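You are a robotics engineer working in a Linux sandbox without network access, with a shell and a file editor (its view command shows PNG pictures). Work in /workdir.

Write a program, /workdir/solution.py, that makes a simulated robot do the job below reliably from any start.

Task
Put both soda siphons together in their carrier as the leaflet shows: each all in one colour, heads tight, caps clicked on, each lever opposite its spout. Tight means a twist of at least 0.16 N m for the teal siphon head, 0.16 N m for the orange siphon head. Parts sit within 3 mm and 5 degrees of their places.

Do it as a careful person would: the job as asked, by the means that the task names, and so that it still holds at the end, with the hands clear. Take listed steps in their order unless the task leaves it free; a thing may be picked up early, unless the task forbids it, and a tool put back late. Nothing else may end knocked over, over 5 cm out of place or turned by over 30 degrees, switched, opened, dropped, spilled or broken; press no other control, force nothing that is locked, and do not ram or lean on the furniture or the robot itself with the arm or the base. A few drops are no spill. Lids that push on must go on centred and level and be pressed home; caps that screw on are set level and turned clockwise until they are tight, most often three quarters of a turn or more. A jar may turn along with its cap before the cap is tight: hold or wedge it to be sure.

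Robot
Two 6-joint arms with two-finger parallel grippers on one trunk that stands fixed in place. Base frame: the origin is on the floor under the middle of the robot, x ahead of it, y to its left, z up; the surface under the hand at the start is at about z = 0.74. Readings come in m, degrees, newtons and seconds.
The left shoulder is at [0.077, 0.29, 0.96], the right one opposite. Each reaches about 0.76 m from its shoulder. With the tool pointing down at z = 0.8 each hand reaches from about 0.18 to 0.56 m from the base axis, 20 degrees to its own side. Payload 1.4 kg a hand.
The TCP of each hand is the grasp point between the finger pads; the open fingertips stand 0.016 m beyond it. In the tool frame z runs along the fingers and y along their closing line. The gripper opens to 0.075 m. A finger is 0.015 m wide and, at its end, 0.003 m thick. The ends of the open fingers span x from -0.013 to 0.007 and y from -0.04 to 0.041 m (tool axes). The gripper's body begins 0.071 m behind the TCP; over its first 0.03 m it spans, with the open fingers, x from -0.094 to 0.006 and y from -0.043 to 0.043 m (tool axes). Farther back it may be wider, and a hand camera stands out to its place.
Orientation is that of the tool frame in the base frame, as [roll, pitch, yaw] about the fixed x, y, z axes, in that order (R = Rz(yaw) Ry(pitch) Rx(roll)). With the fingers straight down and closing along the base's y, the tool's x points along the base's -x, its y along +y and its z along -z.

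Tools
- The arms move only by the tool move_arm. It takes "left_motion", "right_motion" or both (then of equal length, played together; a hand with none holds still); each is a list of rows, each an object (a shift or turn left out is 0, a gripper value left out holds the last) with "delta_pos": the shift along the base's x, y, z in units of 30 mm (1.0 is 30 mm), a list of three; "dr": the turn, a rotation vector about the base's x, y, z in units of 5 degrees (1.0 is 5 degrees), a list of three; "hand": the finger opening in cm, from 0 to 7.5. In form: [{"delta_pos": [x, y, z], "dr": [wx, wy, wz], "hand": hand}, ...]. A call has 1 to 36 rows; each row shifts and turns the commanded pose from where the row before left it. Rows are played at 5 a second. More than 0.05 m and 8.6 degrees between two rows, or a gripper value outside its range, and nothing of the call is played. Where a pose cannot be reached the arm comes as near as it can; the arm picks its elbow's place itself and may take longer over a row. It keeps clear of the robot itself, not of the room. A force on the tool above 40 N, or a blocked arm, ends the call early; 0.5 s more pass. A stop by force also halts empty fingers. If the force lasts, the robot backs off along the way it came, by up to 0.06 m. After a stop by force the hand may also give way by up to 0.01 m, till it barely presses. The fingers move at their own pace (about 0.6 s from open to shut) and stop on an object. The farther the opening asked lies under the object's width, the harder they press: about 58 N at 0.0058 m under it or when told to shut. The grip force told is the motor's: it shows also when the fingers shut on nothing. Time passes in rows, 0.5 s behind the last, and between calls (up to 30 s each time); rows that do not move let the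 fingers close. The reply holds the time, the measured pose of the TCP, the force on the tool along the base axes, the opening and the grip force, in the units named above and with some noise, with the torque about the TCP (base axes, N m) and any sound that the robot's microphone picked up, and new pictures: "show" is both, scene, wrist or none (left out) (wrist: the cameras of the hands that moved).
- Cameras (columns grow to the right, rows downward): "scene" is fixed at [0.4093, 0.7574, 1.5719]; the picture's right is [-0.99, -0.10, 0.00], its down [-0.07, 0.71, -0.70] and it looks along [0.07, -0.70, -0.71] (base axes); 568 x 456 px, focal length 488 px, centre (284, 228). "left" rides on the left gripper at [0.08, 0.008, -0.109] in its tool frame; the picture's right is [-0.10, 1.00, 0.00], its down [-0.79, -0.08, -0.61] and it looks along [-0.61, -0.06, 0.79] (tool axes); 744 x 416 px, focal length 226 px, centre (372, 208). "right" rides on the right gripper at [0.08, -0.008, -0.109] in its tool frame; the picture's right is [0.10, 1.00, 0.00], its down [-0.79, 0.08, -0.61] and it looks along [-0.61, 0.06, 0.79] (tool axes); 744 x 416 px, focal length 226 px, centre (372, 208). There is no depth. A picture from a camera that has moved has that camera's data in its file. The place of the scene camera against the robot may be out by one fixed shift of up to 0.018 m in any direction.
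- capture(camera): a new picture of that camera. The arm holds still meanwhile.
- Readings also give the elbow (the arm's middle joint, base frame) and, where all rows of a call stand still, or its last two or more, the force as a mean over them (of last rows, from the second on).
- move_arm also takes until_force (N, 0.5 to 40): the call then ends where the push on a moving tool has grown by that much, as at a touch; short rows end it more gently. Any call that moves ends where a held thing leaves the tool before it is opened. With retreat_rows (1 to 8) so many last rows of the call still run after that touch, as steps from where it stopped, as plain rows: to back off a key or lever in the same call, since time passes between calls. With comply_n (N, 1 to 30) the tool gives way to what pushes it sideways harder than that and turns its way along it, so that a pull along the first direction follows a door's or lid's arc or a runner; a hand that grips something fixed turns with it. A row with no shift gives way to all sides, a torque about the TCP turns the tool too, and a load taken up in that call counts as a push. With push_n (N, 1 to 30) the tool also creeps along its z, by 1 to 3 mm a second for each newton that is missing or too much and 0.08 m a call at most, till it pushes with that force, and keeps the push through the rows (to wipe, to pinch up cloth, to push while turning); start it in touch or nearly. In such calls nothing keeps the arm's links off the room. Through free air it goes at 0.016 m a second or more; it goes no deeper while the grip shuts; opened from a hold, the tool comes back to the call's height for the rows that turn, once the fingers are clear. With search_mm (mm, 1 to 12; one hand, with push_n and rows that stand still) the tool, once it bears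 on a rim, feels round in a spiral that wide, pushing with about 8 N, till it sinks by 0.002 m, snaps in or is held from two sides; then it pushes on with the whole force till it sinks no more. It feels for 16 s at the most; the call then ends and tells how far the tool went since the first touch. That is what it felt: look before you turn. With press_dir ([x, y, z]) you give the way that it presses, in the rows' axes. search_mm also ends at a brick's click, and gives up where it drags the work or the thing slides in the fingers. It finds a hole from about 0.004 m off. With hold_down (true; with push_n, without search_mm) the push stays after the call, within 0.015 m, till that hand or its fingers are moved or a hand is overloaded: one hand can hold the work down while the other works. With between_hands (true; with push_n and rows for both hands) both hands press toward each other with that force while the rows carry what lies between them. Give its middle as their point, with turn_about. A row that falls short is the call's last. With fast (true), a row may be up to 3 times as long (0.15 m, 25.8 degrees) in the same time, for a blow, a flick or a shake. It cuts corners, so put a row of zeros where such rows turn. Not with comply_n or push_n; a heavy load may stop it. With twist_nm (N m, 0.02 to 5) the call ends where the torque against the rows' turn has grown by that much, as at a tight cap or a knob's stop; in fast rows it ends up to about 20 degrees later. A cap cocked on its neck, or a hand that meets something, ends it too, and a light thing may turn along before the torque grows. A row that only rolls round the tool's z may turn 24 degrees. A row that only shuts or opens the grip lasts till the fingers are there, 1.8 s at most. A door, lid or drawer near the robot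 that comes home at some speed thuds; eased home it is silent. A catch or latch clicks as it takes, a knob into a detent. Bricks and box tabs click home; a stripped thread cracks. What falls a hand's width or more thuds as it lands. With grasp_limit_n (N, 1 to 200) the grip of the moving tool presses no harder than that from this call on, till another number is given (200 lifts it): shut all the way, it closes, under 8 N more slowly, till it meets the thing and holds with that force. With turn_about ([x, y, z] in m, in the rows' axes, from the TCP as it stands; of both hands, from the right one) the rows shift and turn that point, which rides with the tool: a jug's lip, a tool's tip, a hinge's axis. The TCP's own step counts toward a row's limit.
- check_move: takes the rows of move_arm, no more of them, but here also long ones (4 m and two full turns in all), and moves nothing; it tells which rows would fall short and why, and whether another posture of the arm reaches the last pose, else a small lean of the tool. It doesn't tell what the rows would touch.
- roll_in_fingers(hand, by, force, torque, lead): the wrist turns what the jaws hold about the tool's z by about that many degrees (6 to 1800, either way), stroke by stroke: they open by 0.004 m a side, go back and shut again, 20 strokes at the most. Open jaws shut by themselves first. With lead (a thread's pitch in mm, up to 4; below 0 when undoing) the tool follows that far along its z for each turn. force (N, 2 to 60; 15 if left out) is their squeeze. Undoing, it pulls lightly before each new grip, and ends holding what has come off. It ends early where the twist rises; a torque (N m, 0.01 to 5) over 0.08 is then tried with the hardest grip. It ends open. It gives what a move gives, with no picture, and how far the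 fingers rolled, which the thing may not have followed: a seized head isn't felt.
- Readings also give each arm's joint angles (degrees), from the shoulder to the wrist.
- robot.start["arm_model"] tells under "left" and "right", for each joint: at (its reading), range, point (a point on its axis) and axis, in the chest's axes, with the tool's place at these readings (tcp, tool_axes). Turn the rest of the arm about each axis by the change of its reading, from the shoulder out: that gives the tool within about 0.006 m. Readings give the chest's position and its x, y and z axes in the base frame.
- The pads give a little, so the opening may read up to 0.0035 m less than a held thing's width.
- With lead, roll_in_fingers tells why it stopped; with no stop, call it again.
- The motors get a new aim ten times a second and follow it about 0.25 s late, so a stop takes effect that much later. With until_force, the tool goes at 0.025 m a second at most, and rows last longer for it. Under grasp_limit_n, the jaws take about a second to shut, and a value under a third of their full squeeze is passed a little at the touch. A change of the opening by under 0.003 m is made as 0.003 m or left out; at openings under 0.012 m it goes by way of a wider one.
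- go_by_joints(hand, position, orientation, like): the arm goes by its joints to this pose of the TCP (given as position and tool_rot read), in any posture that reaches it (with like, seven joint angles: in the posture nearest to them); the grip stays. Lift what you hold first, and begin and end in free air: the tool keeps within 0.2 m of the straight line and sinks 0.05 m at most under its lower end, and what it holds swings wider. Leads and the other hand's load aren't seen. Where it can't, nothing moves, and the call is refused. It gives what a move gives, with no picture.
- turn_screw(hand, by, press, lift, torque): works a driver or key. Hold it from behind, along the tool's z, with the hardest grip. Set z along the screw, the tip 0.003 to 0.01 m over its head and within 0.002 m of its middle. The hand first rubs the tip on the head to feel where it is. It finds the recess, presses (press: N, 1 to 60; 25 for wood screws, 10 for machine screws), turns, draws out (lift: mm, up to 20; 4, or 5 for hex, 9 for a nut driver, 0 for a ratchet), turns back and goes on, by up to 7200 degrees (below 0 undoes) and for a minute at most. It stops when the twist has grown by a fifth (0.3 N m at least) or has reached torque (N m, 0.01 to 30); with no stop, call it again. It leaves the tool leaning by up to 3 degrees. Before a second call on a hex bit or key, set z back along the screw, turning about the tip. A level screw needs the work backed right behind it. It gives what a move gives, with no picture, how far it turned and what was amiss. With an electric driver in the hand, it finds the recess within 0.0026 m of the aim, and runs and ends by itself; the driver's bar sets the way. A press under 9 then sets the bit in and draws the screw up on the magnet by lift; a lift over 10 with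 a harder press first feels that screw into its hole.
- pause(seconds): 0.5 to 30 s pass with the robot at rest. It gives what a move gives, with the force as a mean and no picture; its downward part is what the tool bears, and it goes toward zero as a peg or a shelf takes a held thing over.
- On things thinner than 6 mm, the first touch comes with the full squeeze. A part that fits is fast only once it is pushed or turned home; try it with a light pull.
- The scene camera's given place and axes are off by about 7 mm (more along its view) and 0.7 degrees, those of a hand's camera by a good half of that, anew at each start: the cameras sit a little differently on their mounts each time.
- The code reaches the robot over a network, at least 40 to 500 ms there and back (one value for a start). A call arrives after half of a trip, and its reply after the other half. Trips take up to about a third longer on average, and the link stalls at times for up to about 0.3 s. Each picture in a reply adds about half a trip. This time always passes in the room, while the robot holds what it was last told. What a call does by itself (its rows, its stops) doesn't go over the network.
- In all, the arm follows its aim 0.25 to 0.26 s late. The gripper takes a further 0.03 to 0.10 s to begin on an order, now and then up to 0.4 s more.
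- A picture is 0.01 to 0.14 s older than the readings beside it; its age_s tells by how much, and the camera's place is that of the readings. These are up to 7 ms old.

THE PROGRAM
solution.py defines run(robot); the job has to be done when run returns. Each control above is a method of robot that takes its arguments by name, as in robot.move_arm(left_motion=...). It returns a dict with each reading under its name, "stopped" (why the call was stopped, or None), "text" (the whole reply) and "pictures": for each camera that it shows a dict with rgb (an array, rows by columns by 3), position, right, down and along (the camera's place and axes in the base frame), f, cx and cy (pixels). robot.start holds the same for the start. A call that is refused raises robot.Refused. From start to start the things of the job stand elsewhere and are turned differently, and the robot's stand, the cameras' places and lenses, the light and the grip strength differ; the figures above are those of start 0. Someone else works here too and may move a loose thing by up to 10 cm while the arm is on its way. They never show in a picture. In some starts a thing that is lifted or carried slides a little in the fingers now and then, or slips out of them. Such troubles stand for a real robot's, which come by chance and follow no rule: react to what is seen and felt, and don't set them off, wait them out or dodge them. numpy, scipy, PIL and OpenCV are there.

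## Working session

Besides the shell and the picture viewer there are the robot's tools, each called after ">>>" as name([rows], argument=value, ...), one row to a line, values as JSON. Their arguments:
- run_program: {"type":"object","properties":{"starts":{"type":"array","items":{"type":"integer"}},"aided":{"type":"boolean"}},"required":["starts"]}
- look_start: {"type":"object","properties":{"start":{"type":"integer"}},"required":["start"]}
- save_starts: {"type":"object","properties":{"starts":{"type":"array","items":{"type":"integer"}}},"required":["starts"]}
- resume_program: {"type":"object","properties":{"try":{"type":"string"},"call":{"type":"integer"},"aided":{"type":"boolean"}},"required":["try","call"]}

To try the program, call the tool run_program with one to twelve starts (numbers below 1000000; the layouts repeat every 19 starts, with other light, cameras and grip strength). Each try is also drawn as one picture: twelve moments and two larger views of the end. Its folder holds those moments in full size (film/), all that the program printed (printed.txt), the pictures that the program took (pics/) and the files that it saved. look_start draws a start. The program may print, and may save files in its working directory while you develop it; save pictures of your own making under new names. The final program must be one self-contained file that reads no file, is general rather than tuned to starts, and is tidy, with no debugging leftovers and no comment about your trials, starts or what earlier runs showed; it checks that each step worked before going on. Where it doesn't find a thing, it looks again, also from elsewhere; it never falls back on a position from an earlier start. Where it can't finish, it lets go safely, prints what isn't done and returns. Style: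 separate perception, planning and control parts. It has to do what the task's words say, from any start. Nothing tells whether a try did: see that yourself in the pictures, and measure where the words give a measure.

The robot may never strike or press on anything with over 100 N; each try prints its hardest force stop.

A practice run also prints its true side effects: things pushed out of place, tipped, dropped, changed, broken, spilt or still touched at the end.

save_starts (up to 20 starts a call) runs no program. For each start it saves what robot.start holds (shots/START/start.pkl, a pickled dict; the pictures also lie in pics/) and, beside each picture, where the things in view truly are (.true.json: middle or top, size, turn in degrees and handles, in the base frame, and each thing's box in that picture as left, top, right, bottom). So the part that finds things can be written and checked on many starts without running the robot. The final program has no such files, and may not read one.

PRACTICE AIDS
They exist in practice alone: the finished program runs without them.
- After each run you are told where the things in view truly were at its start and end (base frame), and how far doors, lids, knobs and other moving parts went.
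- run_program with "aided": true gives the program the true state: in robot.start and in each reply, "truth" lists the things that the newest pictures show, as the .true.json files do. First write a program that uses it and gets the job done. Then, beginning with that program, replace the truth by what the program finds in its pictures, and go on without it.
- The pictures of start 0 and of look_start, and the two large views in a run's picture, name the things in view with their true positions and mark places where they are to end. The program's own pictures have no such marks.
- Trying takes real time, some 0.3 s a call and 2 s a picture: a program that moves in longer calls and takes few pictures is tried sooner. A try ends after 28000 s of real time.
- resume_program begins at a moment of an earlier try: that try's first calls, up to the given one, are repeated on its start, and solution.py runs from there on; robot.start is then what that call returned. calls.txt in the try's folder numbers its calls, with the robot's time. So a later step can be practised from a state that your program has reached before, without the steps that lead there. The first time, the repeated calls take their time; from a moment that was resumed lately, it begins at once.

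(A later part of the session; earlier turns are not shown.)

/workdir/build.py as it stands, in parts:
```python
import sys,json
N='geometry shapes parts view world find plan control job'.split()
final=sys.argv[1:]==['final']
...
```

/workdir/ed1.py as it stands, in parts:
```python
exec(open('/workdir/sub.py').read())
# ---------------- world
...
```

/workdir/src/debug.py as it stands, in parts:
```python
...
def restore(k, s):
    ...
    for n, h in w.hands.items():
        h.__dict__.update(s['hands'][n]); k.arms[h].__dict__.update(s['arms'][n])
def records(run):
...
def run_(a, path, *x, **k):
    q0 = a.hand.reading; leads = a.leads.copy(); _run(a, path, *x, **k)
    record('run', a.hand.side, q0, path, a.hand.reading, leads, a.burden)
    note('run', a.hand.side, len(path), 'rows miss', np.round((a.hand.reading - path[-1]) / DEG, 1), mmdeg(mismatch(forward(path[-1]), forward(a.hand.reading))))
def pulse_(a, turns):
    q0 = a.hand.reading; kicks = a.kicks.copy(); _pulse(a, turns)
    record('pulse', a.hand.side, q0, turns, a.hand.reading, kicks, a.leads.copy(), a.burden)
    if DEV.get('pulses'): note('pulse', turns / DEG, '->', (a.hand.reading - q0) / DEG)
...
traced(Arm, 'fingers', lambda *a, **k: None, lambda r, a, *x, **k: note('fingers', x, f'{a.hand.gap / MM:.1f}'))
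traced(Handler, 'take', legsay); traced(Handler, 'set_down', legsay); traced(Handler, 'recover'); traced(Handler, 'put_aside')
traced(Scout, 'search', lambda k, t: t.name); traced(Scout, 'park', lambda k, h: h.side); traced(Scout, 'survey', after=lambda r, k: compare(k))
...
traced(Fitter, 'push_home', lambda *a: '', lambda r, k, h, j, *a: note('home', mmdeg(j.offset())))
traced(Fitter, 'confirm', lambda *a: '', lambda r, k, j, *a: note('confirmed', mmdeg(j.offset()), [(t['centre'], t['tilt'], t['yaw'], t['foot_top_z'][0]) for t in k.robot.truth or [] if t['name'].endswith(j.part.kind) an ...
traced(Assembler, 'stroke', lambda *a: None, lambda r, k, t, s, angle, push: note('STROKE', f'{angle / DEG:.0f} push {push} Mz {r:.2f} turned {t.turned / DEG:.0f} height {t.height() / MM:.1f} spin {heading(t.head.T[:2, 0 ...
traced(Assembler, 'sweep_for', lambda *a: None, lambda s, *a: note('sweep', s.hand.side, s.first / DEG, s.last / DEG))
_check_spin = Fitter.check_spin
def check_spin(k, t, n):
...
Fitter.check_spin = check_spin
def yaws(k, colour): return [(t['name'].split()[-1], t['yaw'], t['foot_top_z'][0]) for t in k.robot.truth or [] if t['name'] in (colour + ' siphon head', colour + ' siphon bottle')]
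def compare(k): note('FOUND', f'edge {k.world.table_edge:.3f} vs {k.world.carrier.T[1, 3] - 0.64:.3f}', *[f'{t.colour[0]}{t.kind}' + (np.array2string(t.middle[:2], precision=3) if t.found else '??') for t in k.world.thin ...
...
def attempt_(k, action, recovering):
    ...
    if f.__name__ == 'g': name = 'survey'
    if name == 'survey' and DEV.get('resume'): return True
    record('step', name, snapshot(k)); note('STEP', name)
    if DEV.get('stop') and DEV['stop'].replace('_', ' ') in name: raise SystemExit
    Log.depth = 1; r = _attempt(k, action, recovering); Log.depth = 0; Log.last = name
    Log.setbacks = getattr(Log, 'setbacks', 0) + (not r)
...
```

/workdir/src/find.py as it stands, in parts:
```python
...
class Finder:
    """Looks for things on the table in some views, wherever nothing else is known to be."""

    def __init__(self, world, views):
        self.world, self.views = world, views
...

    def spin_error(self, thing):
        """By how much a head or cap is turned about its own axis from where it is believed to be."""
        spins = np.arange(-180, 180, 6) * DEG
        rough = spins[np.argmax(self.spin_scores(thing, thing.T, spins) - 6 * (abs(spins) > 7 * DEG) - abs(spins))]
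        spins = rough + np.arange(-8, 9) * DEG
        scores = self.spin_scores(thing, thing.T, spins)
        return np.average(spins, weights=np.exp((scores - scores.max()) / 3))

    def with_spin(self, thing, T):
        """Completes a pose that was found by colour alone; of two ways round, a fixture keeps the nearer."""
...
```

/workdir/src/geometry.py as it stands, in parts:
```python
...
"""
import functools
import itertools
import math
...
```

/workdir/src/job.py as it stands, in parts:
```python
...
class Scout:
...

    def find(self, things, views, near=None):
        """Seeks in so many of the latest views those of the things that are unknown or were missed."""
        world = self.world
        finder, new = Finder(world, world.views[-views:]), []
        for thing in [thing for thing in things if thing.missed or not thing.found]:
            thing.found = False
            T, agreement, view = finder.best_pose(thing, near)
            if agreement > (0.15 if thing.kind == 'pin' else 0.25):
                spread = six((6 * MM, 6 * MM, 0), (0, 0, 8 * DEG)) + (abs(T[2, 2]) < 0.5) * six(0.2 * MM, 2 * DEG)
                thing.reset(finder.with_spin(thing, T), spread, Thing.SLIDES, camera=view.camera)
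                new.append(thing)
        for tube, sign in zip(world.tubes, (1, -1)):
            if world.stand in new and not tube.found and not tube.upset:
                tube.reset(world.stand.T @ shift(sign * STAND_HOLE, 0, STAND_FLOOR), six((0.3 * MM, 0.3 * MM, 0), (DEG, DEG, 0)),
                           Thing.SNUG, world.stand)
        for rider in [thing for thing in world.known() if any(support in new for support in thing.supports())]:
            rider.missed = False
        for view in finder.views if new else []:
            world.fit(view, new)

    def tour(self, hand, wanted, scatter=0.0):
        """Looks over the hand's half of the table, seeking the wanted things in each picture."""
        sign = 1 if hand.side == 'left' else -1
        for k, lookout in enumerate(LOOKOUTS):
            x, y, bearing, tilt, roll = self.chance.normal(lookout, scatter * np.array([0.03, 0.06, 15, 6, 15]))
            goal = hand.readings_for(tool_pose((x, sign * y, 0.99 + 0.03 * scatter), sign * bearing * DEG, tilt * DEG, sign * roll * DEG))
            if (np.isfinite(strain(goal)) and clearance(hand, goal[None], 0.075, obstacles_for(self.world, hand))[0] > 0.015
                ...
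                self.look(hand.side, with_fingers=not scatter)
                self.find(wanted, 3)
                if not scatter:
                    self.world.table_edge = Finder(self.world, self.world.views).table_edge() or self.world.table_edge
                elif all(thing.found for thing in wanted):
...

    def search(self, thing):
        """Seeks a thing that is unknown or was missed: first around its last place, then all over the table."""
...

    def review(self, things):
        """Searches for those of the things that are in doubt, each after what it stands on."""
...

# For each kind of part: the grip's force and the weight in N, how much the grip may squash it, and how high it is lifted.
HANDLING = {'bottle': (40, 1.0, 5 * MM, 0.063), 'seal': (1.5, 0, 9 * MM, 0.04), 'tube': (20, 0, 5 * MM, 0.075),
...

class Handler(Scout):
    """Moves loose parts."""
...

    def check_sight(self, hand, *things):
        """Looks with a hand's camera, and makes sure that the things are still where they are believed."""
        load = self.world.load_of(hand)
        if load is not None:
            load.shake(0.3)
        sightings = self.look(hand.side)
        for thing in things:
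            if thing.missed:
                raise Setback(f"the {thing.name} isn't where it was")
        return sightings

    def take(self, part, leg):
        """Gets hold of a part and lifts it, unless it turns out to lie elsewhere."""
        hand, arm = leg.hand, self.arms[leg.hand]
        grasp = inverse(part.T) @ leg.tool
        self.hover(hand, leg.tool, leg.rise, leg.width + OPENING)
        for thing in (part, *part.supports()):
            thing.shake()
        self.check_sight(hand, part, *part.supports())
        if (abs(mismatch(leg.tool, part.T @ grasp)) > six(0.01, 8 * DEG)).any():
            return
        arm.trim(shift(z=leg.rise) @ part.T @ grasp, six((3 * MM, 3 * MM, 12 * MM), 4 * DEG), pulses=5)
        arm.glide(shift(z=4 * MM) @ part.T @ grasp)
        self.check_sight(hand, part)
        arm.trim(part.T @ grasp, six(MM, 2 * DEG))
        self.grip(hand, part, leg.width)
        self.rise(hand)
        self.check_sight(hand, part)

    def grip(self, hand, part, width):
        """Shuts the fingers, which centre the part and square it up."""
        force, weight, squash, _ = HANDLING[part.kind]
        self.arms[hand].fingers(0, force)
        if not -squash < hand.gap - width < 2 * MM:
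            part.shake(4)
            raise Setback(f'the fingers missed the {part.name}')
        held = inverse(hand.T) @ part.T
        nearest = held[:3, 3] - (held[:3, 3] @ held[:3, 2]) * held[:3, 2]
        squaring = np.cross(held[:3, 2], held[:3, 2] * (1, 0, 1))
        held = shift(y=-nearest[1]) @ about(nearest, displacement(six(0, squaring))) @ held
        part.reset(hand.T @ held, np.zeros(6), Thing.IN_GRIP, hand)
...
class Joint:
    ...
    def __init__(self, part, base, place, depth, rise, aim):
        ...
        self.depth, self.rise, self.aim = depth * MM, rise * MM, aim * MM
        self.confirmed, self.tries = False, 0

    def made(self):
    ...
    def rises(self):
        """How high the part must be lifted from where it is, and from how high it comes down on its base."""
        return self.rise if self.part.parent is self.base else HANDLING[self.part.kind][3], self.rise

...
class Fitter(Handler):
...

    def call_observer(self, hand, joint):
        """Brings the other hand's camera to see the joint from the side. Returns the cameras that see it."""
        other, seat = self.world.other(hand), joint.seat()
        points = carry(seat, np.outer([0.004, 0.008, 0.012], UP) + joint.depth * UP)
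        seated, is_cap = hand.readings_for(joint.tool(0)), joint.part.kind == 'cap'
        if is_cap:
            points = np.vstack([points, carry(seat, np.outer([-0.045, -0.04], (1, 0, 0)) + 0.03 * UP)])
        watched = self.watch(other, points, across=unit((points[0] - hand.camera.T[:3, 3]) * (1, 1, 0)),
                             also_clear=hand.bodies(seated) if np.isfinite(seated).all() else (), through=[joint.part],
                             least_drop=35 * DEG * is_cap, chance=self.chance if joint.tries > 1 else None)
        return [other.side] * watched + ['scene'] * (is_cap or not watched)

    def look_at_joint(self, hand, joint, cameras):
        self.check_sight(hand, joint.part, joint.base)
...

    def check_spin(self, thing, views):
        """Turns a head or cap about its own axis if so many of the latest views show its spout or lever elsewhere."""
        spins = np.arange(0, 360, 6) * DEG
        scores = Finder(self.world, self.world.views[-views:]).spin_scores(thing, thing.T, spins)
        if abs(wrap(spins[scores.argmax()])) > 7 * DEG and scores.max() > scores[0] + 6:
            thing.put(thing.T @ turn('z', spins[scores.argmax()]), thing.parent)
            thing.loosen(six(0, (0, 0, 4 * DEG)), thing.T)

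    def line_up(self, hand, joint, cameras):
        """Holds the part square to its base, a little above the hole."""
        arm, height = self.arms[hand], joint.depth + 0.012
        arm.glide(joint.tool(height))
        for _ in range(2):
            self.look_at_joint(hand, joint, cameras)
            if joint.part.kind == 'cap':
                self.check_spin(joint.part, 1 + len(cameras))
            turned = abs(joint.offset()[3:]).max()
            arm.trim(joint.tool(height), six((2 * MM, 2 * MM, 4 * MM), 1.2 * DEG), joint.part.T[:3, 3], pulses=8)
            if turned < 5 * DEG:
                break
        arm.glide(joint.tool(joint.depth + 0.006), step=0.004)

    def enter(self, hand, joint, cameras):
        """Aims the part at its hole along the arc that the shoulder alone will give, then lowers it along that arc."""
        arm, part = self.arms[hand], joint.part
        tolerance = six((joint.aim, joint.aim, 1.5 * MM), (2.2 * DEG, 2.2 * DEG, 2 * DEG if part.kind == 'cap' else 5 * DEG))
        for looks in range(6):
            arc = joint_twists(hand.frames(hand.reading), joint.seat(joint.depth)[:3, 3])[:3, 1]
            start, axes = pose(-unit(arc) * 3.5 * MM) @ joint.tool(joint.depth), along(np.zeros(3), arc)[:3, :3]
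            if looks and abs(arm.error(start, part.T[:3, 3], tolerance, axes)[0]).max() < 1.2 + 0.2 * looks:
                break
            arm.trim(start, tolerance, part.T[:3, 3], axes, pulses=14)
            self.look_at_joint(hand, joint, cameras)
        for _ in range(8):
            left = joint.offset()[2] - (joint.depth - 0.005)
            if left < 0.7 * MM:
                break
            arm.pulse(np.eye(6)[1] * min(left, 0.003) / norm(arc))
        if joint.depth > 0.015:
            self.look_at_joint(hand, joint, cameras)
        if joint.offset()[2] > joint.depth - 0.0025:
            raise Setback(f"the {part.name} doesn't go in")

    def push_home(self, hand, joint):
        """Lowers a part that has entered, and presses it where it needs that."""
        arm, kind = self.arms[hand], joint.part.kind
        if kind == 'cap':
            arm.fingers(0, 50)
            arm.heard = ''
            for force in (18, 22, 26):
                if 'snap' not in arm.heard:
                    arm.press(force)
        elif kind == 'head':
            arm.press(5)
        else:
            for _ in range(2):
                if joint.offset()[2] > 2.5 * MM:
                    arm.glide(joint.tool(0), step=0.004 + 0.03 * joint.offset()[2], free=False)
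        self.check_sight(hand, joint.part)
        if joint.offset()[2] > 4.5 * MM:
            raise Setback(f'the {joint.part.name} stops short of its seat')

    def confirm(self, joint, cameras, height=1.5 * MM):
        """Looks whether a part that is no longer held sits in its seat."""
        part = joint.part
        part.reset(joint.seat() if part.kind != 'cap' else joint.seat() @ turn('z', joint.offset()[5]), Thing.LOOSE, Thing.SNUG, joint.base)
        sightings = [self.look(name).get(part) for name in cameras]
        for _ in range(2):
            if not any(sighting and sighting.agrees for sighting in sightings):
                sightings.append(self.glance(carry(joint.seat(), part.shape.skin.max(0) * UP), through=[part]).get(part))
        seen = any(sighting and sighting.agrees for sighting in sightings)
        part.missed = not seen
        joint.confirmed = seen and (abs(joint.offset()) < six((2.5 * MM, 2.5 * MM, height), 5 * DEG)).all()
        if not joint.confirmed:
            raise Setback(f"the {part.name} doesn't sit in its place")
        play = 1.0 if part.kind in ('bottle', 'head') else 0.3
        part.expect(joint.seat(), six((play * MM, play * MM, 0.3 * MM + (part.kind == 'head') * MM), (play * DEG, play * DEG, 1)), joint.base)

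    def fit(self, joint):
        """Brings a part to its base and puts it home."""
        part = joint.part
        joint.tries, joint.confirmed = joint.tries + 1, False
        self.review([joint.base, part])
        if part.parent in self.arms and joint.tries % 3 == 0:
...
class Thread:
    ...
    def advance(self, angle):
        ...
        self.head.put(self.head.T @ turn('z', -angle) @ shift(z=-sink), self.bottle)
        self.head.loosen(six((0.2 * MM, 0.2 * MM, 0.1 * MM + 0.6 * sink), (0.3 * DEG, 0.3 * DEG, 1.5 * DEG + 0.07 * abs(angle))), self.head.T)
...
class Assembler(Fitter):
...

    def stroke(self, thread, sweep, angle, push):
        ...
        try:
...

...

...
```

```bash
cd /workdir && cat > ed2.py <<'E'
exec(open('/workdir/sub.py').read())
span_sub('job',"    def find(self, things, views, near=None):","    def tour(",'''    def find(self, things, views, near=None):
        """Seeks in so many of the latest views those of the things that are unknown or were missed.

        Returns the points where one of them may be, though the views don't settle it.
        """
        world = self.world
        finder, new, hints = Finder(world, world.views[-views:]), [], []
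        for thing in [thing for thing in things if thing.missed or not thing.found]:
            thing.found = False
            T, agreement, view = finder.best_pose(thing, near)
            if agreement > (0.15 if thing.kind == 'pin' else 0.25):
                spread = six((6 * MM, 6 * MM, 0), (0, 0, 8 * DEG)) + (abs(T[2, 2]) < 0.5) * six(0.2 * MM, 2 * DEG)
                thing.reset(finder.with_spin(thing, T), spread, Thing.SLIDES, camera=view.camera)
                new.append(thing)
            elif agreement > 0.05:
                hints.append(carry(T, thing.shape.middle))
        for tube in world.tubes:
            if world.stand in new and not tube.found and not tube.upset:
                tube.reset(world.stand.T @ tube.berths[0][1], six((0.3 * MM, 0.3 * MM, 0), (DEG, DEG, 0)), Thing.SNUG, world.stand)
        for rider in [thing for thing in world.known() if any(support in new for support in thing.supports())]:
            rider.missed = False
        for view in finder.views if new else []:
            world.fit(view, new)
        return hints

''')
sub('job','''                self.find(wanted, 3)
                if not scatter:
''','''                for hint in self.find(wanted, 3)[:scatter > 0]:
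                    self.glance(hint, nearest=0.22, least_drop=40 * DEG)
                    self.find(wanted, 2)
                if not scatter:
''')
span_sub('job',"    def search(self, thing):","    def review(",'''    def check_spin(self, thing, views):
        """Turns a head or cap to where its spout or lever shows in those of the latest views that look down on it."""
        above = [view for view in self.world.views[-views:] if unit(view.camera.T[:3, 3] - thing.middle)[2] > 0.35]
        thing.put(thing.T @ turn('z', Finder(self.world, above).spin_error(thing)), thing.parent)

    def shows_in(self, part, support, seat, cameras):
        """Whether a part can be seen at about a seat in its support."""
        top = carry(seat, part.shape.skin.max(0) * UP)
        part.reset(seat, np.zeros(6), Thing.SNUG, support)
        part.loosen(six((0.7 * MM, 0.7 * MM, 1.5 * MM), DEG), pose(top))
        sightings = [self.look(name).get(part) for name in cameras]
        for _ in range(2):
            if not any(sighting and sighting.proves for sighting in sightings):
                sightings.append(self.glance(top, through=[part]).get(part))
        part.missed = not any(sighting and sighting.proves for sighting in sightings)
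        return not part.missed

    def search(self, thing):
        """Seeks a thing that is unknown or was missed: in the holes nearby, around its last place, then all over the table."""
        world, last, hints = self.world, thing.middle, []
        for support, place in thing.berths:
            seat = support.T @ place
            if support in world.known() and norm(seat[:2, 3] - last[:2]) < 0.06 and self.shows_in(thing, support, seat, ()):
                return self.check_spin(thing, 2) if thing.kind not in ROUND else None
        for name in ('scene', *world.hands):
            self.look(name)
        for looks in range(3, 8) if thing.found or thing.upset else ():
            if looks > 3 or thing.parent is not None:
                self.glance(hints[0] if hints and looks % 2 else last, nearest=0.25, least_drop=40 * DEG)
            hints = self.find([thing], looks, near=(last, 0.14 + 0.04 * (looks - 3)))
            if thing.found:
                break
            thing.upset = True
        for hand in self.empty_hands(last) * 2:
            if not thing.found:
                self.tour(hand, [thing], scatter=1.0)
        if not thing.found:
            raise Setback(f'the {thing.name} is nowhere to be seen')
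        thing.upset = True

''')
span_sub('job',"# For each kind of part: the grip's force","class Handler",'''# For each kind of part: the grip's force in N, how much that may squash it, and how high it is lifted.
HANDLING = {'bottle': (40, 5 * MM, 0.063), 'seal': (1.5, 9 * MM, 0.04), 'tube': (20, 5 * MM, 0.075),
            'head': (40, 5 * MM, 0.045), 'pin': (25, 5 * MM, 0.04), 'cap': (25, 5 * MM, 0.04)}


''')
span_sub('job',"    def check_sight(self, hand, *things):","# ======================================================================================\n# The job: fitting a part",'''    def check_sight(self, hand, *things):
        """Looks with a hand's camera, and makes sure that the things are still where they are believed."""
        self.arms[hand].check_grip()
        load = self.world.load_of(hand)
        if load is not None:
            load.shake(0.3)
        self.look(hand.side)
        for thing in things:
            if thing.missed:
                raise Setback(f"the {thing.name} isn't where it was")

    def approach(self, part, leg):
        """Brings the fingers to a part. Returns False if it turns out to lie too far from where the leg was planned."""
        hand, arm = leg.hand, self.arms[leg.hand]
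        grasp = inverse(part.T) @ leg.tool
        self.hover(hand, leg.tool, leg.rise, leg.width + OPENING)
        for thing in (part, *part.supports()):
            thing.shake()
        self.check_sight(hand, part, *part.supports())
        if (abs(mismatch(leg.tool, part.T @ grasp)) > six(0.01, 8 * DEG)).any():
            return False
        arm.trim(shift(z=leg.rise) @ part.T @ grasp, six((3 * MM, 3 * MM, 12 * MM), 4 * DEG), pulses=5)
        arm.glide(shift(z=4 * MM) @ part.T @ grasp)
        self.check_sight(hand, part)
        arm.trim(part.T @ grasp, six(MM, 2 * DEG))
        return True

    def take(self, part, leg):
        """Gets hold of a part and lifts it. The fingers centre it, and in a proper grasp they square it up."""
        if not self.approach(part, leg):
            return
        hand, (force, squash, _) = leg.hand, HANDLING[part.kind]
        self.arms[hand].fingers(0, force)
        if hand.gap < 2 * MM or not -squash < hand.gap - leg.width < (6 if leg.makeshift else 2) * MM:
            part.shake(4)
            raise Setback(f'the fingers missed the {part.name}')
        held = inverse(hand.T) @ part.T
        if leg.makeshift:
            held = shift(y=-(held @ leg.grasp)[1, 3]) @ held
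        else:
            nearest = held[:3, 3] - (held[:3, 3] @ held[:3, 2]) * held[:3, 2]
            squaring = np.cross(held[:3, 2], held[:3, 2] * (1, 0, 1))
            held = shift(y=-nearest[1]) @ about(nearest, displacement(six(0, squaring))) @ held
        part.reset(hand.T @ held, np.zeros(6), Thing.IN_GRIP, hand)
        part.shake(3 if leg.makeshift else 1)
        self.rise(hand)
        self.check_sight(hand, part)

    def release(self, hand, part, support, play):
        part.attach(support, play)
        self.arms[hand].fingers(hand.gap + OPENING)

    def set_down(self, part, leg):
        """Puts a held part on the table; one that has shifted out of sight is let go a little higher."""
        hand, arm = leg.hand, self.arms[leg.hand]
        self.hover(hand, leg.tool, leg.rise)
        self.check_sight(hand)
        arm.glide(shift(z=7 * MM) @ leg.place @ inverse(part.T) @ hand.T, free=not part.missed)
        self.check_sight(hand)
        if not part.missed:
            arm.trim(shift(z=MM) @ leg.place @ inverse(part.T) @ hand.T, six((5 * MM, 5 * MM, 1.2 * MM), (1.5 * DEG, 1.5 * DEG, 4 * DEG)), part.middle)
        landing = pose((part.middle - carry(leg.place, part.shape.middle)) * (1, 1, 0)) @ leg.place
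        self.release(hand, part, None, Thing.SLIDES)
        part.reset(landing, 2 * Thing.SLIDES + (abs(landing[2, 2]) < 0.5) * six(0.2 * MM, DEG), Thing.SLIDES)
        part.upset = True
        self.rise(hand)
        self.check_sight(hand, part)

    def put_aside(self, part):
        """Sets a held part down on a free spot of the table."""
        tables = table_poses(self.world, part)
        leg = Transfer(self.world, part, np.concatenate(tables), (0, 0.045)).best_leg() if tables else None
        if leg is None:
            raise Setback(f'there is nowhere to put the {part.name} down')
        self.set_down(part, leg)

    def drag(self, part):
        """Draws a part over the table with a fingertip on its top."""
        plan = find_drag(self.world, part)
        if plan is None:
            raise Setback(f"no hand can get at the {part.name}")
        leg, way = plan
        if self.approach(part, leg):
            fractions, pushes = np.r_[np.zeros(4), eased(14), 1, 1, 1], 5 * np.r_[0.4, 0.8, np.ones(17), 0.5, 0]
            self.arms[leg.hand].bear_down(leg.hand.readings_for(pose(np.outer(fractions, way)) @ leg.hand.T), pushes)
            part.put(pose(way) @ part.T)
            part.missed = part.upset = True
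            self.rise(leg.hand)
            self.search(part)

    def fetch(self, part):
        """Moves a part that lies awkwardly on the table to a better place, by whatever hold can be had."""
        leg = Transfer(self.world, part, part.T[None], (0.045, 0.045)).easiest_take() or makeshift_leg(self.world, part)
        if leg is None:
            return self.drag(part)
        self.take(part, leg)
        if part.parent in self.arms:
            self.put_aside(part)

    def bring(self, part, goals, rises):
        """Gets hold of a part so that it can go to one of the goals, and hovers with it over that one."""
        for _ in range(9):
            leg = next_leg(self.world, part, goals(), rises())
            if leg is None and part.parent is None:
                self.fetch(part)
            elif leg is None:
                break
            elif part.parent not in self.arms:
                self.take(part, leg)
            elif leg.at_goal:
                self.hover(leg.hand, leg.tool, leg.rise)
                return leg.hand
            else:
                self.set_down(part, leg)
        raise Setback(f'there is no way to bring the {part.name} to its place')

    def recover(self):
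        """After a setback, makes sure of what the hands still hold, and lifts them from among the things."""
        next(iter(self.arms.values())).wait(1.5)
        for hand, arm in self.arms.items():
            with contextlib.suppress(Setback):
                arm.check_grip()
            if arm.shut and self.world.load_of(hand) is None:
                arm.fingers(max(arm.opening, hand.gap + 0.008))
            self.rise(hand)


''')
sub('geometry',"import functools\n","import contextlib\nimport functools\n")
sub('job',"HANDLING[self.part.kind][3]","HANDLING[self.part.kind][2]")
sub('job',"""        self.confirmed, self.tries = False, 0
""","""        self.confirmed, self.clicked, self.tries = False, False, 0
        part.berths.append((base, place))
""")
span_sub('job',"    def call_observer(self, hand, joint):","    def look_at_joint(",'''    def call_observer(self, hand, joint):
        """Brings the other hand's camera to see the joint from the side. Returns the cameras that see it."""
        other, seated = self.world.other(hand), hand.readings_for(joint.tool(0))
        points = carry(joint.seat(), np.outer([0.004, 0.008, 0.012], UP) + joint.depth * UP)
        watched = self.watch(other, points, across=unit((points[0] - hand.camera.T[:3, 3]) * (1, 1, 0)),
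                             also_clear=hand.bodies(seated) if np.isfinite(seated).all() else (), through=[joint.part],
                             chance=self.chance if joint.tries > 1 else None)
        return [other.side if watched else 'scene']

''')
span_sub('job',"    def check_spin(self, thing, views):\n        \"\"\"Turns a head or cap about its own axis if","    def line_up(","")
sub('job','''        for _ in range(2):
            self.look_at_joint(hand, joint, cameras)
            if joint.part.kind == 'cap':
                self.check_spin(joint.part, 1 + len(cameras))
            turned''','''        for k in range(2):
            self.look_at_joint(hand, joint, cameras)
            if joint.part.kind == 'cap' and k == 0:
                self.check_spin(joint.base, 3)
            turned''')
sub('job',"""        for _ in range(8):
            left = joint.offset()[2] - (joint.depth - 0.005)
            if left < 0.7 * MM:
                break
            arm.pulse(np.eye(6)[1] * min(left, 0.003) / norm(arc))
""","""        kicks = arm.kicks
        for _ in range(8):
            left = joint.offset()[2] - (joint.depth - 0.005)
            if left < 0.7 * MM:
                break
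            arm.pulse(np.eye(6)[1] * min(left, 0.003) / norm(arc))
        arm.kicks = kicks  # kicks that met the base teach nothing about the joints
""")
sub('job',"if joint.offset()[2] > joint.depth - 0.0025:","if joint.offset()[2] > joint.depth - (0.8 if part.kind == 'seal' else 2.5) * MM:")
sub('job',"2 * DEG if part.kind == 'cap' else 5 * DEG))","1.3 * DEG if part.kind == 'cap' else 5 * DEG))")
span_sub('job',"    def push_home(self, hand, joint):","# ======================================================================================\n# The job: screwing",'''    def push_home(self, hand, joint):
        """Lowers a part that has entered, and presses it where it needs that."""
        arm, kind = self.arms[hand], joint.part.kind
        if kind == 'cap':
            arm.fingers(0, 50)
            arm.heard = ''
            for force in (18, 22, 26):
                if 'snap' not in arm.heard:
                    arm.press(force)
            joint.clicked = 'snap' in arm.heard
        elif kind == 'head':
            arm.press(5)
        else:
            for _ in range(2):
                if joint.offset()[2] > 2.5 * MM:
                    arm.glide(joint.tool(0), step=0.004 + 0.03 * joint.offset()[2], free=False)
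        self.check_sight(hand, joint.part)
        if joint.offset()[2] > 6.5 * MM:
            raise Setback(f'the {joint.part.name} stops short of its seat')

    def confirm(self, joint, cameras):
        """Looks whether a part that is no longer held sits in its seat."""
        part, kind = joint.part, joint.part.kind
        top, seat = part.shape.skin.max(0) * UP, joint.seat()
        if self.shows_in(part, joint.base, seat @ turn('z', joint.offset()[5]), cameras):
            aside, height = norm((carry(part.T, top) - carry(joint.seat(), top))[:2]), joint.offset()[2]
            allowed = {'bottle': 5, 'cap': 1.5 if joint.clicked else 0.8}.get(kind, 2.5) * MM
            joint.confirmed = aside < 3 * MM and height < allowed
        if joint.confirmed:
            play = 1.0 if kind in ('bottle', 'head') else 0.3
            part.expect(joint.seat(), six((play * MM, play * MM, (1.3 if kind == 'head' else 0.3) * MM), (play * DEG, play * DEG, 1)), joint.base)
        return joint.confirmed

    def fit(self, joint):
        """Brings a part to its base and puts it home."""
        part = joint.part
        joint.tries, joint.confirmed = joint.tries + 1, False
        self.review([joint.base, part])
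        if part.parent is joint.base and self.confirm(joint, ()):
            return
        self.review([part])
        if part.parent in self.arms and (part.missed or joint.tries % 3 == 0):
            self.put_aside(part)
        hand = self.bring(part, joint.goals, joint.rises)
        for thing in (joint.base, *joint.base.supports()):
            thing.shake()
        self.check_sight(hand, part, joint.base, *joint.base.supports())
        cameras = self.call_observer(hand, joint)
        self.line_up(hand, joint, cameras)
        self.enter(hand, joint, cameras)
        self.push_home(hand, joint)
        self.release(hand, part, joint.base, Thing.LOOSE)
        self.arms[hand].clear_height = hand.T[2, 3] + 0.04
        self.rise(hand)
        if not self.confirm(joint, [hand.side, *cameras]):
            raise Setback(f"the {part.name} doesn't sit in its place")


''')
sub('job',"(0.3 * DEG, 0.3 * DEG, 1.5 * DEG + 0.07 * abs(angle)))","0.3 * DEG)")
sub('job',"""        self.swing_to(sweep, sweep.last + angle)
        start, way = sweep.bearing(), eased(4 + int(angle / (5 * DEG)))
""","""        self.swing_to(sweep, (sweep.first + sweep.last + angle) / 2)
        start, way = sweep.bearing(), eased(4 + int(abs(angle) / (5 * DEG)))
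        end = np.clip(start - angle, sweep.last - 2 * DEG, sweep.first + 2 * DEG)
""")
sub('job',"""            return arm.bear_down(hand.readings_for(sweep.tool(start + (sweep.last - start) * way)), pushes)
        finally:
            thread.advance(start - sweep.bearing())
""","""            torque = arm.bear_down(hand.readings_for(sweep.tool(start + (end - start) * way)), pushes)
            if exactly:
                arm.trim(sweep.tool(end), six(2 * MM, (2.5 * DEG, 2.5 * DEG, DEG)), pulses=5)
        finally:
            thread.advance(start - sweep.bearing())
        arm.fingers(Sweep.OPEN)
        return torque
""")
sub('job',"def stroke(self, thread, sweep, angle, push):","def stroke(self, thread, sweep, angle, push, exactly=False):")
sub('job',"""20 if hard else 8)
            self.arms[sweep.hand].fingers(Sweep.OPEN)
""","""20 if hard else 8)
""")
span_sub('job',"    def face_front(self, thread):","    def steps(self):",'''    def face_front(self, thread):
        """Turns the tight head on, with its bottle, till the spout points to the carrier's front."""
        head, carrier, sweep = thread.head, self.world.carrier, self.sweep_for(thread)
        for _ in range(4):
            self.rise(sweep.hand)
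            self.glance(head.middle, through=[head], least_drop=55 * DEG)
            self.look('scene')
            self.check_spin(head, 2)
            ahead = wrap(heading(head.T[:2, 0]) - heading(carrier.T[:2, 0] * -np.sign(carrier.T[0, 0])))
            if abs(ahead) < 3 * DEG:
                break
            angle = (ahead + 25 * DEG) % (2 * math.pi) - 25 * DEG
            for strokes in range(math.ceil(abs(angle) / (sweep.first - sweep.last)), 0, -1):
                before = thread.turned
                self.stroke(thread, sweep, angle / strokes, 2, exactly=strokes == 1)
                angle -= thread.turned - before
        thread.faced = True

    def clear_the_way(self):
        """Moves those parts elsewhere that the siphons would put out of reach once they stand in the carrier."""
        world = self.world
        siphons = [(part.shape, world.carrier.T @ shift(0, y, POCKET_FLOOR + z), 0) for y in (POCKET_Y, -POCKET_Y)
                   for part, z in ((world.bottles[0], 0), (world.heads[0], Thread.SEAT))]
        for part in (*world.seals, *world.heads, *world.pins, *world.caps):
            self.review([part])
            if part.parent in self.arms:
                self.put_aside(part)
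            elif not can_take(world, part, siphons) and can_take(world, part):
                self.fetch(part)

''')
sub('job',"""        steps = self.steps()
""","""        went_well = any(self.attempt(self.clear_the_way, k > 0 or not went_well) for k in range(3))
        steps = self.steps()
""")
sub('job',"""        except Setback as setback:
            print""","""        except (Setback, ValueError) as setback:
            print""")
sub('world',"""        self.agrees = self.coloured > 0.55 and self.edged > 0.3
""","""        self.agrees = self.coloured > 0.55 and self.edged > 0.3
        self.proves = self.agrees and self.length > 20 and (self.edged > 0.5 or outline.colours[0] not in GREYS)
""")
span_sub('plan',"    def easiest_take(self):","    def best_leg(self):",'''    def easiest_take(self):
        """The easiest way to get hold of the part where it is, or None."""
        edges = np.nonzero(self.station == 0)[0]
        while np.isfinite(self.cost[edges]).any():
            edge = edges[self.cost[edges].argmin()]
            if self.checked[edge]:
                return self.leg(edge)
            self.check(edge)
        return None

''')
sub('plan',"direct.easiest_take() == math.inf","direct.easiest_take() is None")
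sub('plan','''def next_leg(world''','''def any_take(world, part, also_clear=()):
    """A way to get hold of a part on the table, a proper one if there is one; or None."""
    return (Transfer(world, part, part.T[None], (0.045, 0.045), also_clear=also_clear).easiest_take()
            or makeshift_leg(world, part, also_clear))


def next_leg(world''')
sub('job',"leg = Transfer(self.world, part, part.T[None], (0.045, 0.045)).easiest_take() or makeshift_leg(self.world, part)","leg = any_take(self.world, part)")
sub('job',"elif not can_take(world, part, siphons) and can_take(world, part):","elif any_take(world, part, siphons) is None:")
# debug
sub('debug',"record('run', a.hand.side, q0, path, a.hand.reading, leads, a.burden)","record('run', a.hand.side, q0, path, a.hand.reading, leads, a.burden[2])")
sub('debug',"a.leads.copy(), a.burden)","a.leads.copy(), a.burden[2])")
sub('debug',"k.arms[h].__dict__.update(s['arms'][n])","k.arms[h].__dict__.update({a: b for a, b in s['arms'][n].items() if a != 'burden' and not (a in ('leads', 'kicks') and abs(b).max() < 0.2)})")
sub('debug',"traced(Handler, 'put_aside')","traced(Handler, 'put_aside'); traced(Handler, 'fetch', lambda k, p: p.name); traced(Handler, 'drag', lambda k, p: p.name)\ntraced(Scout, 'shows_in', lambda k, p, s, *a: f'{p.name} in {s.name}', lambda r, *a: note('shows', r))")
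sub('debug',"note('confirmed', mmdeg","note('confirmed', r, mmdeg")
sub('debug',"lambda *a: None, lambda r, k, t, s, angle, push: note","lambda *a, **kw: None, lambda r, k, t, s, angle, push, **kw: note")
span_sub('debug',"_check_spin = Fitter","def yaws",'''_check_spin = Scout.check_spin
def check_spin(k, t, n):
    T = t.T; _check_spin(k, t, n); d = heading((inverse(T) @ t.T)[:2, 0]) / DEG
    note('RESPUN', t.name, round(d, 1), 'now', round((heading(t.T[:2, 0]) / DEG + 270) % 360 - 180, 1), yaws(k, t.colour))
Scout.check_spin = check_spin
''')
sub('debug',"""    Log.depth = 1; r = _attempt(k, action, recovering)""","""    def action(action=action):
        try: action()
        except ValueError: note('VALUEERROR', traceback.format_exc()); raise
    Log.depth = 1; r = _attempt(k, action, recovering)""")
sub('debug',"if name == 'survey' and DEV.get('resume')","if name in ('survey', 'clear_the_way') and DEV.get('resume')")
E
python3 ed2.py && sed -i "s/T.easiest_take()==math.inf/T.easiest_take() is None/" t7.py && python3 build.py && python3 -c "import solution" ; cat t21.py; grep -n "RESPUN\|STEP" runs/026_start20/log.txt | tail -30
```

```text
exec(open('/workdir/dev.py').read())
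r=Run(sys.argv[1]);a,b=int(sys.argv[2]),int(sys.argv[3])
for lk in r.looks:
    if a<=lk[0]<=b:
        v=r.at(lk[0]);tr=r.calls[lk[0]][4].get('truth') or []
        s=f'{lk[0]} {v.name:5s}'
        for t in r.w.heads+r.w.caps:
            y=[x['yaw'] for x in tr if x['name'].startswith(t.colour) and x['name'].endswith(t.kind)]
            e=heading(t.T[:2,0])/DEG+90
            s+=f' | {t.colour[0]}{t.kind} '+(f'{y[0]:5.0f} err {wrap((e-y[0])*DEG)/DEG:5.1f}' if y else ' '*15)+f' sd {t.doubt(r.w.carrier,t.T[:3,3])[5]/DEG:.1f}'
        print(s)
2:   0    0.0 STEP survey
43:  24   48.0 STEP fit teal bottle
85:  55   96.4 STEP fit orange bottle
129:  88  152.0 STEP fit red seal
167: 117  190.5 STEP fit red seal
209: 151  245.5 STEP fit white tube
258: 206  317.3 STEP fit white tube
313: 273  406.1 STEP fit teal head
356: 314  462.2 STEP tighten teal head
427: 393  646.9 STEP face_front teal head
445: 415  671.1 STEP fit orange head
482: 455  721.2 STEP tighten orange head
573: 557  934.9 STEP face_front orange head
602: 601  979.3   RESPUN orange head 132
611: 609  991.9   RESPUN orange head -126
636: 634 1032.1   RESPUN orange head -18
655: 669 1064.0 STEP fit brass pin
669: 685 1091.3 STEP fit brass pin
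709: 714 1120.1 STEP fit brass pin
753: 753 1172.6 STEP fit teal cap
792: 786 1216.1 STEP fit orange cap
833: 821 1268.0 STEP leave
```

```bash
cd /workdir && cat > ed3.py <<'E'
exec(open('/workdir/sub.py').read())
sub('job',"""        for support, place in thing.berths:
            seat = support.T @ place
            if support in world.known() and norm(seat[:2, 3] - last[:2]) < 0.06 and self.shows_in(thing, support, seat, ()):
                return self.check_spin(thing, 2) if thing.kind not in ROUND else None
""","""        for support, place in [(thing.parent, inverse(thing.parent.T) @ thing.T)] if thing.supports() else thing.berths:
            if support in world.known() and norm((support.T @ place)[:2, 3] - last[:2]) < 0.06:
                if self.shows_in(thing, support, support.T @ place, ()):
                    return None if thing.kind in ROUND else self.check_spin(thing, 2)
                thing.lose()
""")
sub('job',"            if looks > 3 or thing.parent is not None:\n","            if looks > 3:\n")
sub('job',"""        head, carrier, sweep = thread.head, self.world.carrier, self.sweep_for(thread)
        for _ in range(4):
            self.rise(sweep.hand)
""","""        head, carrier = thread.head, self.world.carrier
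        for _ in range(4):
            for hand in self.arms:
                self.rise(hand)
""")
sub('job',"            angle = (ahead + 25 * DEG) % (2 * math.pi) - 25 * DEG\n","            angle, sweep = (ahead + 25 * DEG) % (2 * math.pi) - 25 * DEG, self.sweep_for(thread)\n")
E
python3 ed3.py; cat > t35.py <<'E'
exec(open('/workdir/dev.py').read())
r=Run(sys.argv[1]);a,b=int(sys.argv[2]),int(sys.argv[3])
for lk in r.looks:
    if a<=lk[0]<=b:
        v=r.at(lk[0]);tr=r.calls[lk[0]][4].get('truth') or [];r.w.remember(v)
        s=f'{lk[0]} {v.name:5s}'
        for t in r.w.heads+r.w.caps:
            y=[x['yaw'] for x in tr if x['name'].startswith(t.colour) and x['name'].endswith(t.kind)]
            el=math.degrees(math.asin(unit(v.T[:3,3]-t.middle)[2]))
            if not y or not t.supports() or el<20: continue
            T=t.T;true=T@turn('z',wrap((y[0]-90)*DEG-heading(T[:2,0])));es=[]
            for d in (-60,-5,3):
                t.put(true@turn('z',d*DEG),t.parent);es.append(d+Finder(r.w,[v]).spin_error(t)/DEG)
            t.put(T,t.parent)
            s+=f' | {t.colour[0]}{t.kind} d{norm(v.T[:3,3]-t.middle)/MM:.0f} el{el:.0f} {np.round(es,1)}'
        print(s)
E
python3 t35.py 026_start20 753 835; python3 t35.py 026_start26 760 880
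```

```text
753 right | ohead d242 el23 [-1. -1. -1.]
755 left 
757 left 
762 left 
764 left  | thead d169 el45 [0.5 0.5 0.5] | ohead d217 el33 [1.4 1.4 1.4]
766 left  | thead d150 el37 [0.4 0.4 0.4] | ohead d202 el27 [1.9 1.9 1.9]
767 scene | thead d1209 el42 [0.9 0.9 1. ] | ohead d1306 el38 [-60.  -5.   3.]
774 left  | thead d146 el36 [0. 0. 0.] | ohead d199 el26 [2. 2. 2.]
775 scene | thead d1209 el42 [1.1 1.1 1.1] | ohead d1306 el38 [-60.  -5.   3.]
782 left  | thead d138 el33 [1. 1. 1.] | ohead d193 el23 [2.4 2.4 2.4]
785 left  | thead d165 el45 [0.6 0.6 0.6] | ohead d213 el34 [1.9 1.9 1.9] | tcap d168 el31 [-23.6  -1.3  -1.4]
786 scene | thead d1209 el42 [1.5 1.5 1.5] | ohead d1306 el38 [-68.5  -5.5  -4.3] | tcap d1191 el41 [-0.6 -0.   1.1]
789 left 
791 left 
796 left 
798 left  | thead d206 el29 [-0.6 -0.6 -0.6] | ohead d159 el39 [-0.3 -0.3 -0.3]
800 left  | thead d195 el22 [1.2 1.2 1.2] | ohead d145 el30 [0. 0. 0.]
801 scene | thead d1209 el42 [1.7 1.7 1.7] | ohead d1306 el38 [1.6 1.8 2. ] | tcap d1190 el41 [-0.4  0.3  1.7]
806 left  | thead d194 el20 [1.4 1.4 1.4] | ohead d141 el28 [0.7 0.7 0.7]
807 scene | thead d1209 el42 [1.8 1.8 1.8] | ohead d1306 el38 [1.6 1.7 2. ] | tcap d1190 el41 [-0.4  0.3  1.7]
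817 left  | ohead d135 el24 [0.6 0.6 0.6]
820 left  | thead d205 el28 [1.4 1.4 1.4] | ohead d155 el38 [0.1 0.1 0.1] | ocap d164 el22 [29.2  0.4 -1.8]
821 scene | thead d1209 el42 [1.4 1.4 1.4] | ohead d1306 el38 [1.3 1.5 1.8] | tcap d1190 el41 [-0.5  0.1 -2.6] | ocap d1287 el37 [-6.  -5.1  2.2]
761 right
763 right
767 right
770 right | thead d179 el39 [-3.3 -3.2 -3.2] | ohead d138 el54 [-60.  -5.   3.]
772 right | thead d158 el27 [-0.6 -0.5 -0.5] | ohead d108 el42 [ -57.5 -124.3 -124.3]
773 scene | thead d953 el70 [-0.9 -0.9 -0.9] | ohead d978 el67 [-60.  -5.   3.]
781 right | thead d156 el27 [0.8 0.8 0.8] | ohead d107 el42 [-123.5 -123.5 -123.5]
782 scene | thead d953 el70 [-0.7 -0.7 -0.7] | ohead d978 el67 [-60.  -5.   3.]
792 right | thead d153 el24 [-0.5 -0.2 -0.9] | ohead d101 el38 [-118.1 -115.7 -114.7]
795 right | thead d174 el37 [-5.9 -7.  -7.5] | ohead d131 el53 [-60.  -5.   3.] | tcap d173 el25 [1.8 2.  2.3]
796 scene | thead d954 el70 [-3.4 -3.4 -3.4] | ohead d978 el67 [-60.7   1.4   2.1] | tcap d932 el68 [-60.  -5.   3.]
798 right
800 scene | thead d953 el70 [-0.3 -0.3 -0.3] | ohead d978 el67 [2. 2. 2.] | tcap d932 el68 [-0.3  0.  -1.3]
801 left  | thead d491 el23 [4.6 4.1 4.3]
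802 right
804 right
806 right
817 right
819 right
821 right
825 right
828 right
831 right
841 right
843 right | thead d202 el40 [-1.4 -1.4 -1.4] | ohead d184 el45 [0.3 0.3 0.3] | tcap d203 el29 [-0.1 -0.  -0.5]
845 right | thead d183 el34 [-0.6 -0.6 -0.6] | ohead d164 el39 [-0.2 -0.2 -0.2] | tcap d190 el22 [-0.2 -0.1 -0.3]
846 scene | thead d954 el70 [-1.7 -1.6 -1.7] | ohead d978 el67 [0.4 0.5 0.8] | tcap d933 el68 [0.4 0.7 1.4]
853 right | thead d182 el33 [1. 1. 1.] | ohead d162 el38 [-0.2 -0.2 -0.2] | tcap d189 el21 [-0.4 -0.4 -0.5]
854 scene | thead d954 el70 [-1.5 -1.5 -1.5] | ohead d978 el67 [0.5 0.7 1.2] | tcap d933 el68 [0.3 0.5 1.3]
863 right | thead d172 el31 [1. 1. 1.] | ohead d153 el35 [-0.7 -0.7 -0.7]
866 right | thead d196 el41 [0.2 0.2 0.2] | ohead d179 el46 [1.1 1.1 1.1] | tcap d198 el29 [ 0.1  0.2 -0.2] | ocap d181 el32 [-1.2 -1.1 -1.4]
867 scene | thead d954 el70 [-1.3 -1.3 -1.3] | ohead d978 el67 [1.3 1.3 1.3] | tcap d933 el68 [0.3 0.6 1.3] | ocap d959 el65 [-60.  -5.   3.]
```

```bash
cd /workdir && cat > t36.py <<'E'
exec(open('/workdir/dev.py').read())
r=Run(sys.argv[1]);a,b=int(sys.argv[2]),int(sys.argv[3])
for lk in r.looks:
    if a<=lk[0]<=b:
        v=r.at(lk[0]);tr=r.calls[lk[0]][4].get('truth') or [];r.w.remember(v)
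        s=''
        for t in r.w.heads:
            y=[x['yaw'] for x in tr if x['name'].startswith(t.colour) and x['name'].endswith(t.kind)]
            el=math.degrees(math.asin(unit(v.T[:3,3]-t.middle)[2]))
            if not y or not t.supports() or el<20: continue
            T=t.T;true=T@turn('z',wrap((y[0]-90)*DEG-heading(T[:2,0])));sp=np.arange(-180,180,6)
            sc=Finder(r.w,[v]).spin_scores(t,true,sp*DEG);far=abs(sp)>15
            s+=f' | {t.colour[0]} d{norm(v.T[:3,3]-t.middle)/MM:.0f} el{el:.0f} true {sc[~far].max():.0f} false {sc[far].max():.0f} med {np.median(sc):.0f}'
        if s: print(f'{lk[0]} {v.name:5s}'+s)
E
python3 t36.py 026_start20 669 822 | cut -c1-120 | awk 'NR%2'; python3 t36.py 026_start26 690 870 | cut -c1-120| awk 'NR%2'
```

```text
685 left  | t d164 el41 true 37 false 15 med -29 | o d212 el30 true 96 false 0 med -34
688 left  | t d164 el41 true 38 false 16 med -28 | o d212 el30 true 97 false 0 med -34
692 left  | t d159 el38 true 38 false 24 med -28 | o d208 el28 true 101 false 0 med -37
696 right | o d304 el27 true 42 false 2 med -20
703 right | o d304 el27 true 39 false 2 med -20
708 right | o d304 el27 true 39 false 2 med -20
713 left  | t d158 el37 true 36 false 21 med -24 | o d207 el27 true 102 false 0 med -38
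729 left  | t d161 el40 true 0 false 0 med 0 | o d165 el38 true 62 false 0 med -42
733 right | o d242 el23 true 44 false 15 med -11
740 right | o d242 el23 true 43 false 14 med -10
747 right | o d242 el23 true 47 false 14 med -9
752 left  | t d151 el37 true 0 false 0 med 0 | o d157 el35 true 75 false 0 med -46
764 left  | t d169 el45 true 54 false 8 med -25 | o d217 el33 true 84 false 0 med -30
767 scene | t d1209 el42 true 20 false 3 med -8 | o d1306 el38 true 0 false 5 med 0
775 scene | t d1209 el42 true 20 false 4 med -8 | o d1306 el38 true 0 false 6 med 0
785 left  | t d165 el45 true 56 false 5 med -29 | o d213 el34 true 74 false 0 med -33
798 left  | t d206 el29 true 44 false 9 med -25 | o d159 el39 true 44 false 14 med -36
801 scene | t d1209 el42 true 19 false 6 med -8 | o d1306 el38 true 20 false 2 med -9
807 scene | t d1209 el42 true 19 false 6 med -8 | o d1306 el38 true 21 false 0 med -9
820 left  | t d205 el28 true 47 false 8 med -28 | o d155 el38 true 56 false 21 med -34
690 scene | t d953 el70 true 0 false 5 med 0 | o d978 el66 true 0 false 6 med 0
706 right | t d171 el32 true 47 false 5 med -27 | o d150 el37 true 0 false 15 med 0
714 right | t d165 el31 true 51 false 8 med -27 | o d147 el36 true 0 false 11 med 0
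717 right | t d162 el30 true 58 false 8 med -31 | o d143 el34 true 0 false 2 med -16
721 right | t d155 el24 true 64 false 9 med -26 | o d135 el28 true -4 false 0 med -29
725 left  | t d239 el23 true 51 false 3 med -12
741 right | t d239 el30 true 40 false 2 med -25 | o d176 el42 true 62 false 17 med -34
745 right | t d236 el29 true 46 false 3 med -26 | o d174 el41 true 63 false 16 med -36
752 right | t d231 el28 true 49 false 3 med -25 | o d167 el40 true 60 false 4 med -35
755 right | t d224 el23 true 53 false 5 med -23 | o d157 el34 true 55 false 3 med -32
759 left  | t d148 el41 true 0 false 0 med 0 | o d247 el23 true 45 false 25 med -25
772 right | t d158 el27 true 61 false 11 med -23 | o d108 el42 true 0 false 5 med 0
781 right | t d156 el27 true 67 false 10 med -21 | o d107 el42 true 0 false 10 med 0
792 right | t d153 el24 true 72 false 10 med -11 | o d101 el38 true 0 false 5 med 0
796 scene | t d954 el70 true 13 false 7 med -2 | o d978 el67 true 3 false 0 med 0
801 left  | t d491 el23 true 26 false 14 med -0
845 right | t d183 el34 true 64 false 5 med -43 | o d164 el39 true 63 false 27 med -28
853 right | t d182 el33 true 76 false 1 med -45 | o d162 el38 true 53 false 23 med -26
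863 right | t d172 el31 true 56 false 0 med -43 | o d153 el35 true 56 false 7 med -20
867 scene | t d954 el70 true 15 false 8 med -9 | o d978 el67 true 13 false 2 med 0
```

```bash
cd /workdir && cat > ed4.py <<'E'
exec(open('/workdir/sub.py').read())
span_sub('find',"    def spin_error(self, thing):","    def with_spin(",'''    def spin_error(self, thing):
        """By how much a head or cap is turned about its own axis from where it is believed to be, and whether that shows clearly."""
        spins = np.arange(-180, 180, 6) * DEG
        rough = spins[np.argmax(self.spin_scores(thing, thing.T, spins) + self.CLEAR_SPIN * (abs(spins) < 7 * DEG) - abs(spins))]
        spins = rough + np.arange(-8, 9) * DEG
        scores = self.spin_scores(thing, thing.T, spins)
        return np.average(spins, weights=np.exp((scores - scores.max()) / 3)), scores.max() > self.CLEAR_SPIN

''')
sub('find','''wherever nothing else is known to be."""
''','''wherever nothing else is known to be."""
    CLEAR_SPIN = 25
''')
sub('job','''that look down on it."""
''','''that look down on it.

        Returns whether they show it clearly.
        """
''')
sub('job',"""        thing.put(thing.T @ turn('z', Finder(self.world, above).spin_error(thing)), thing.parent)
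""","""        error, clear = Finder(self.world, above).spin_error(thing)
        thing.put(thing.T @ turn('z', error), thing.parent)
        return clear

    def read_spin(self, thing):
        self.look('scene')
        for views in (2, 3, 4):
            self.glance(thing.middle, through=[thing], least_drop=50 * DEG)
            if self.check_spin(thing, views):
                break
""")
sub('job',"return None if thing.kind in ROUND else self.check_spin(thing, 2)","return None if thing.kind in ROUND else self.read_spin(thing)")
sub('job',"""            self.glance(head.middle, through=[head], least_drop=55 * DEG)
            self.look('scene')
            self.check_spin(head, 2)
""","""            self.read_spin(head)
""")
sub('debug',"T = t.T; _check_spin(k, t, n);","T = t.T; r = _check_spin(k, t, n);")
sub('debug',"yaws(k, t.colour))\nScout","r, yaws(k, t.colour))\n    return r\nScout")
E
python3 ed4.py; python3 l.py 026_start24 280 420 200 'STEP|SETBACK|TEXT|take|search|find|OFFSET|entered|home|fingers' | head -70
```

```text
286 OFFSET [-0.7 2.7 131.9 1.4 0.3 0] +- [0.7 0.5 0.4 0.2 0.2 0.2]
294 OFFSET [-0.4 -0.4 134.8 -0.1 0.1 0.0] +- [0.6 0.5 0.4 0.2 0.2 0.2]
304 OFFSET [-0.1 -1.4 125.5 0.4 0.2 0] +- [0.6 0.5 0.6 0.2 0.2 0.2]
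304 entered [-0.1 -1.4 125.5 0.4 0.2 0]
304 push_home 
305 TEXT ['stopped in row 21 (right hand): the arm was blocked; the commanded pose is now the measured one']
307 SETBACK stopped in row 21 (right hand): the arm was blocked; the commanded pose is now the measured one
307 STEP fit white tube
315 OFFSET [0.6 1.7 141.6 0.7 0.1 0] +- [1.3 1.5 0.7 0.5 0.4 0.2]
322 OFFSET [-0.3 0.7 133.7 0.3 0.7 0] +- [1.3 1.5 0.7 0.5 0.4 0.2]
334 OFFSET [-0.3 -0.1 133.0 0.1 0.7 0] +- [1.3 1.5 0.7 0.5 0.4 0.2]
338 OFFSET [-1.6 -1.1 122.3 1.0 0.8 0] +- [1.3 1.6 0.7 0.5 0.4 0.2]
338 entered [-1.6 -1.1 122.3 1.0 0.8 0]
338 push_home 
341 SETBACK the white tube stops short of its seat
341 STEP fit white tube
350 OFFSET [-0.8 -1.1 150.2 -0.6 0 0.0] +- [1.3 1.6 0.8 0.6 0.4 0.2]
366 OFFSET [0 0.1 133.1 0.1 0 0.0] +- [1.2 1.6 0.8 0.5 0.4 0.2]
372 OFFSET [1.0 0.6 125.6 0.7 0.1 0] +- [1.2 1.5 0.7 0.5 0.4 0.2]
372 entered [1.0 0.6 125.6 0.7 0.1 0]
372 push_home 
375 home [1.2 1.0 4.0 -2.7 0 0.0]
376 fingers (0.032799999999999996,) 32.8
379 SETBACK the white tube doesn't sit in its place
379 STEP fit white tube
380 take white tube left lean 60 at [0.6 0.13 0.79] q [-18. 30. 93. -1. 4. 2.]
389 TEXT ['heard: thud, thud']
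389 fingers (0, 20) 0.0
389 SETBACK the fingers missed the white tube
```

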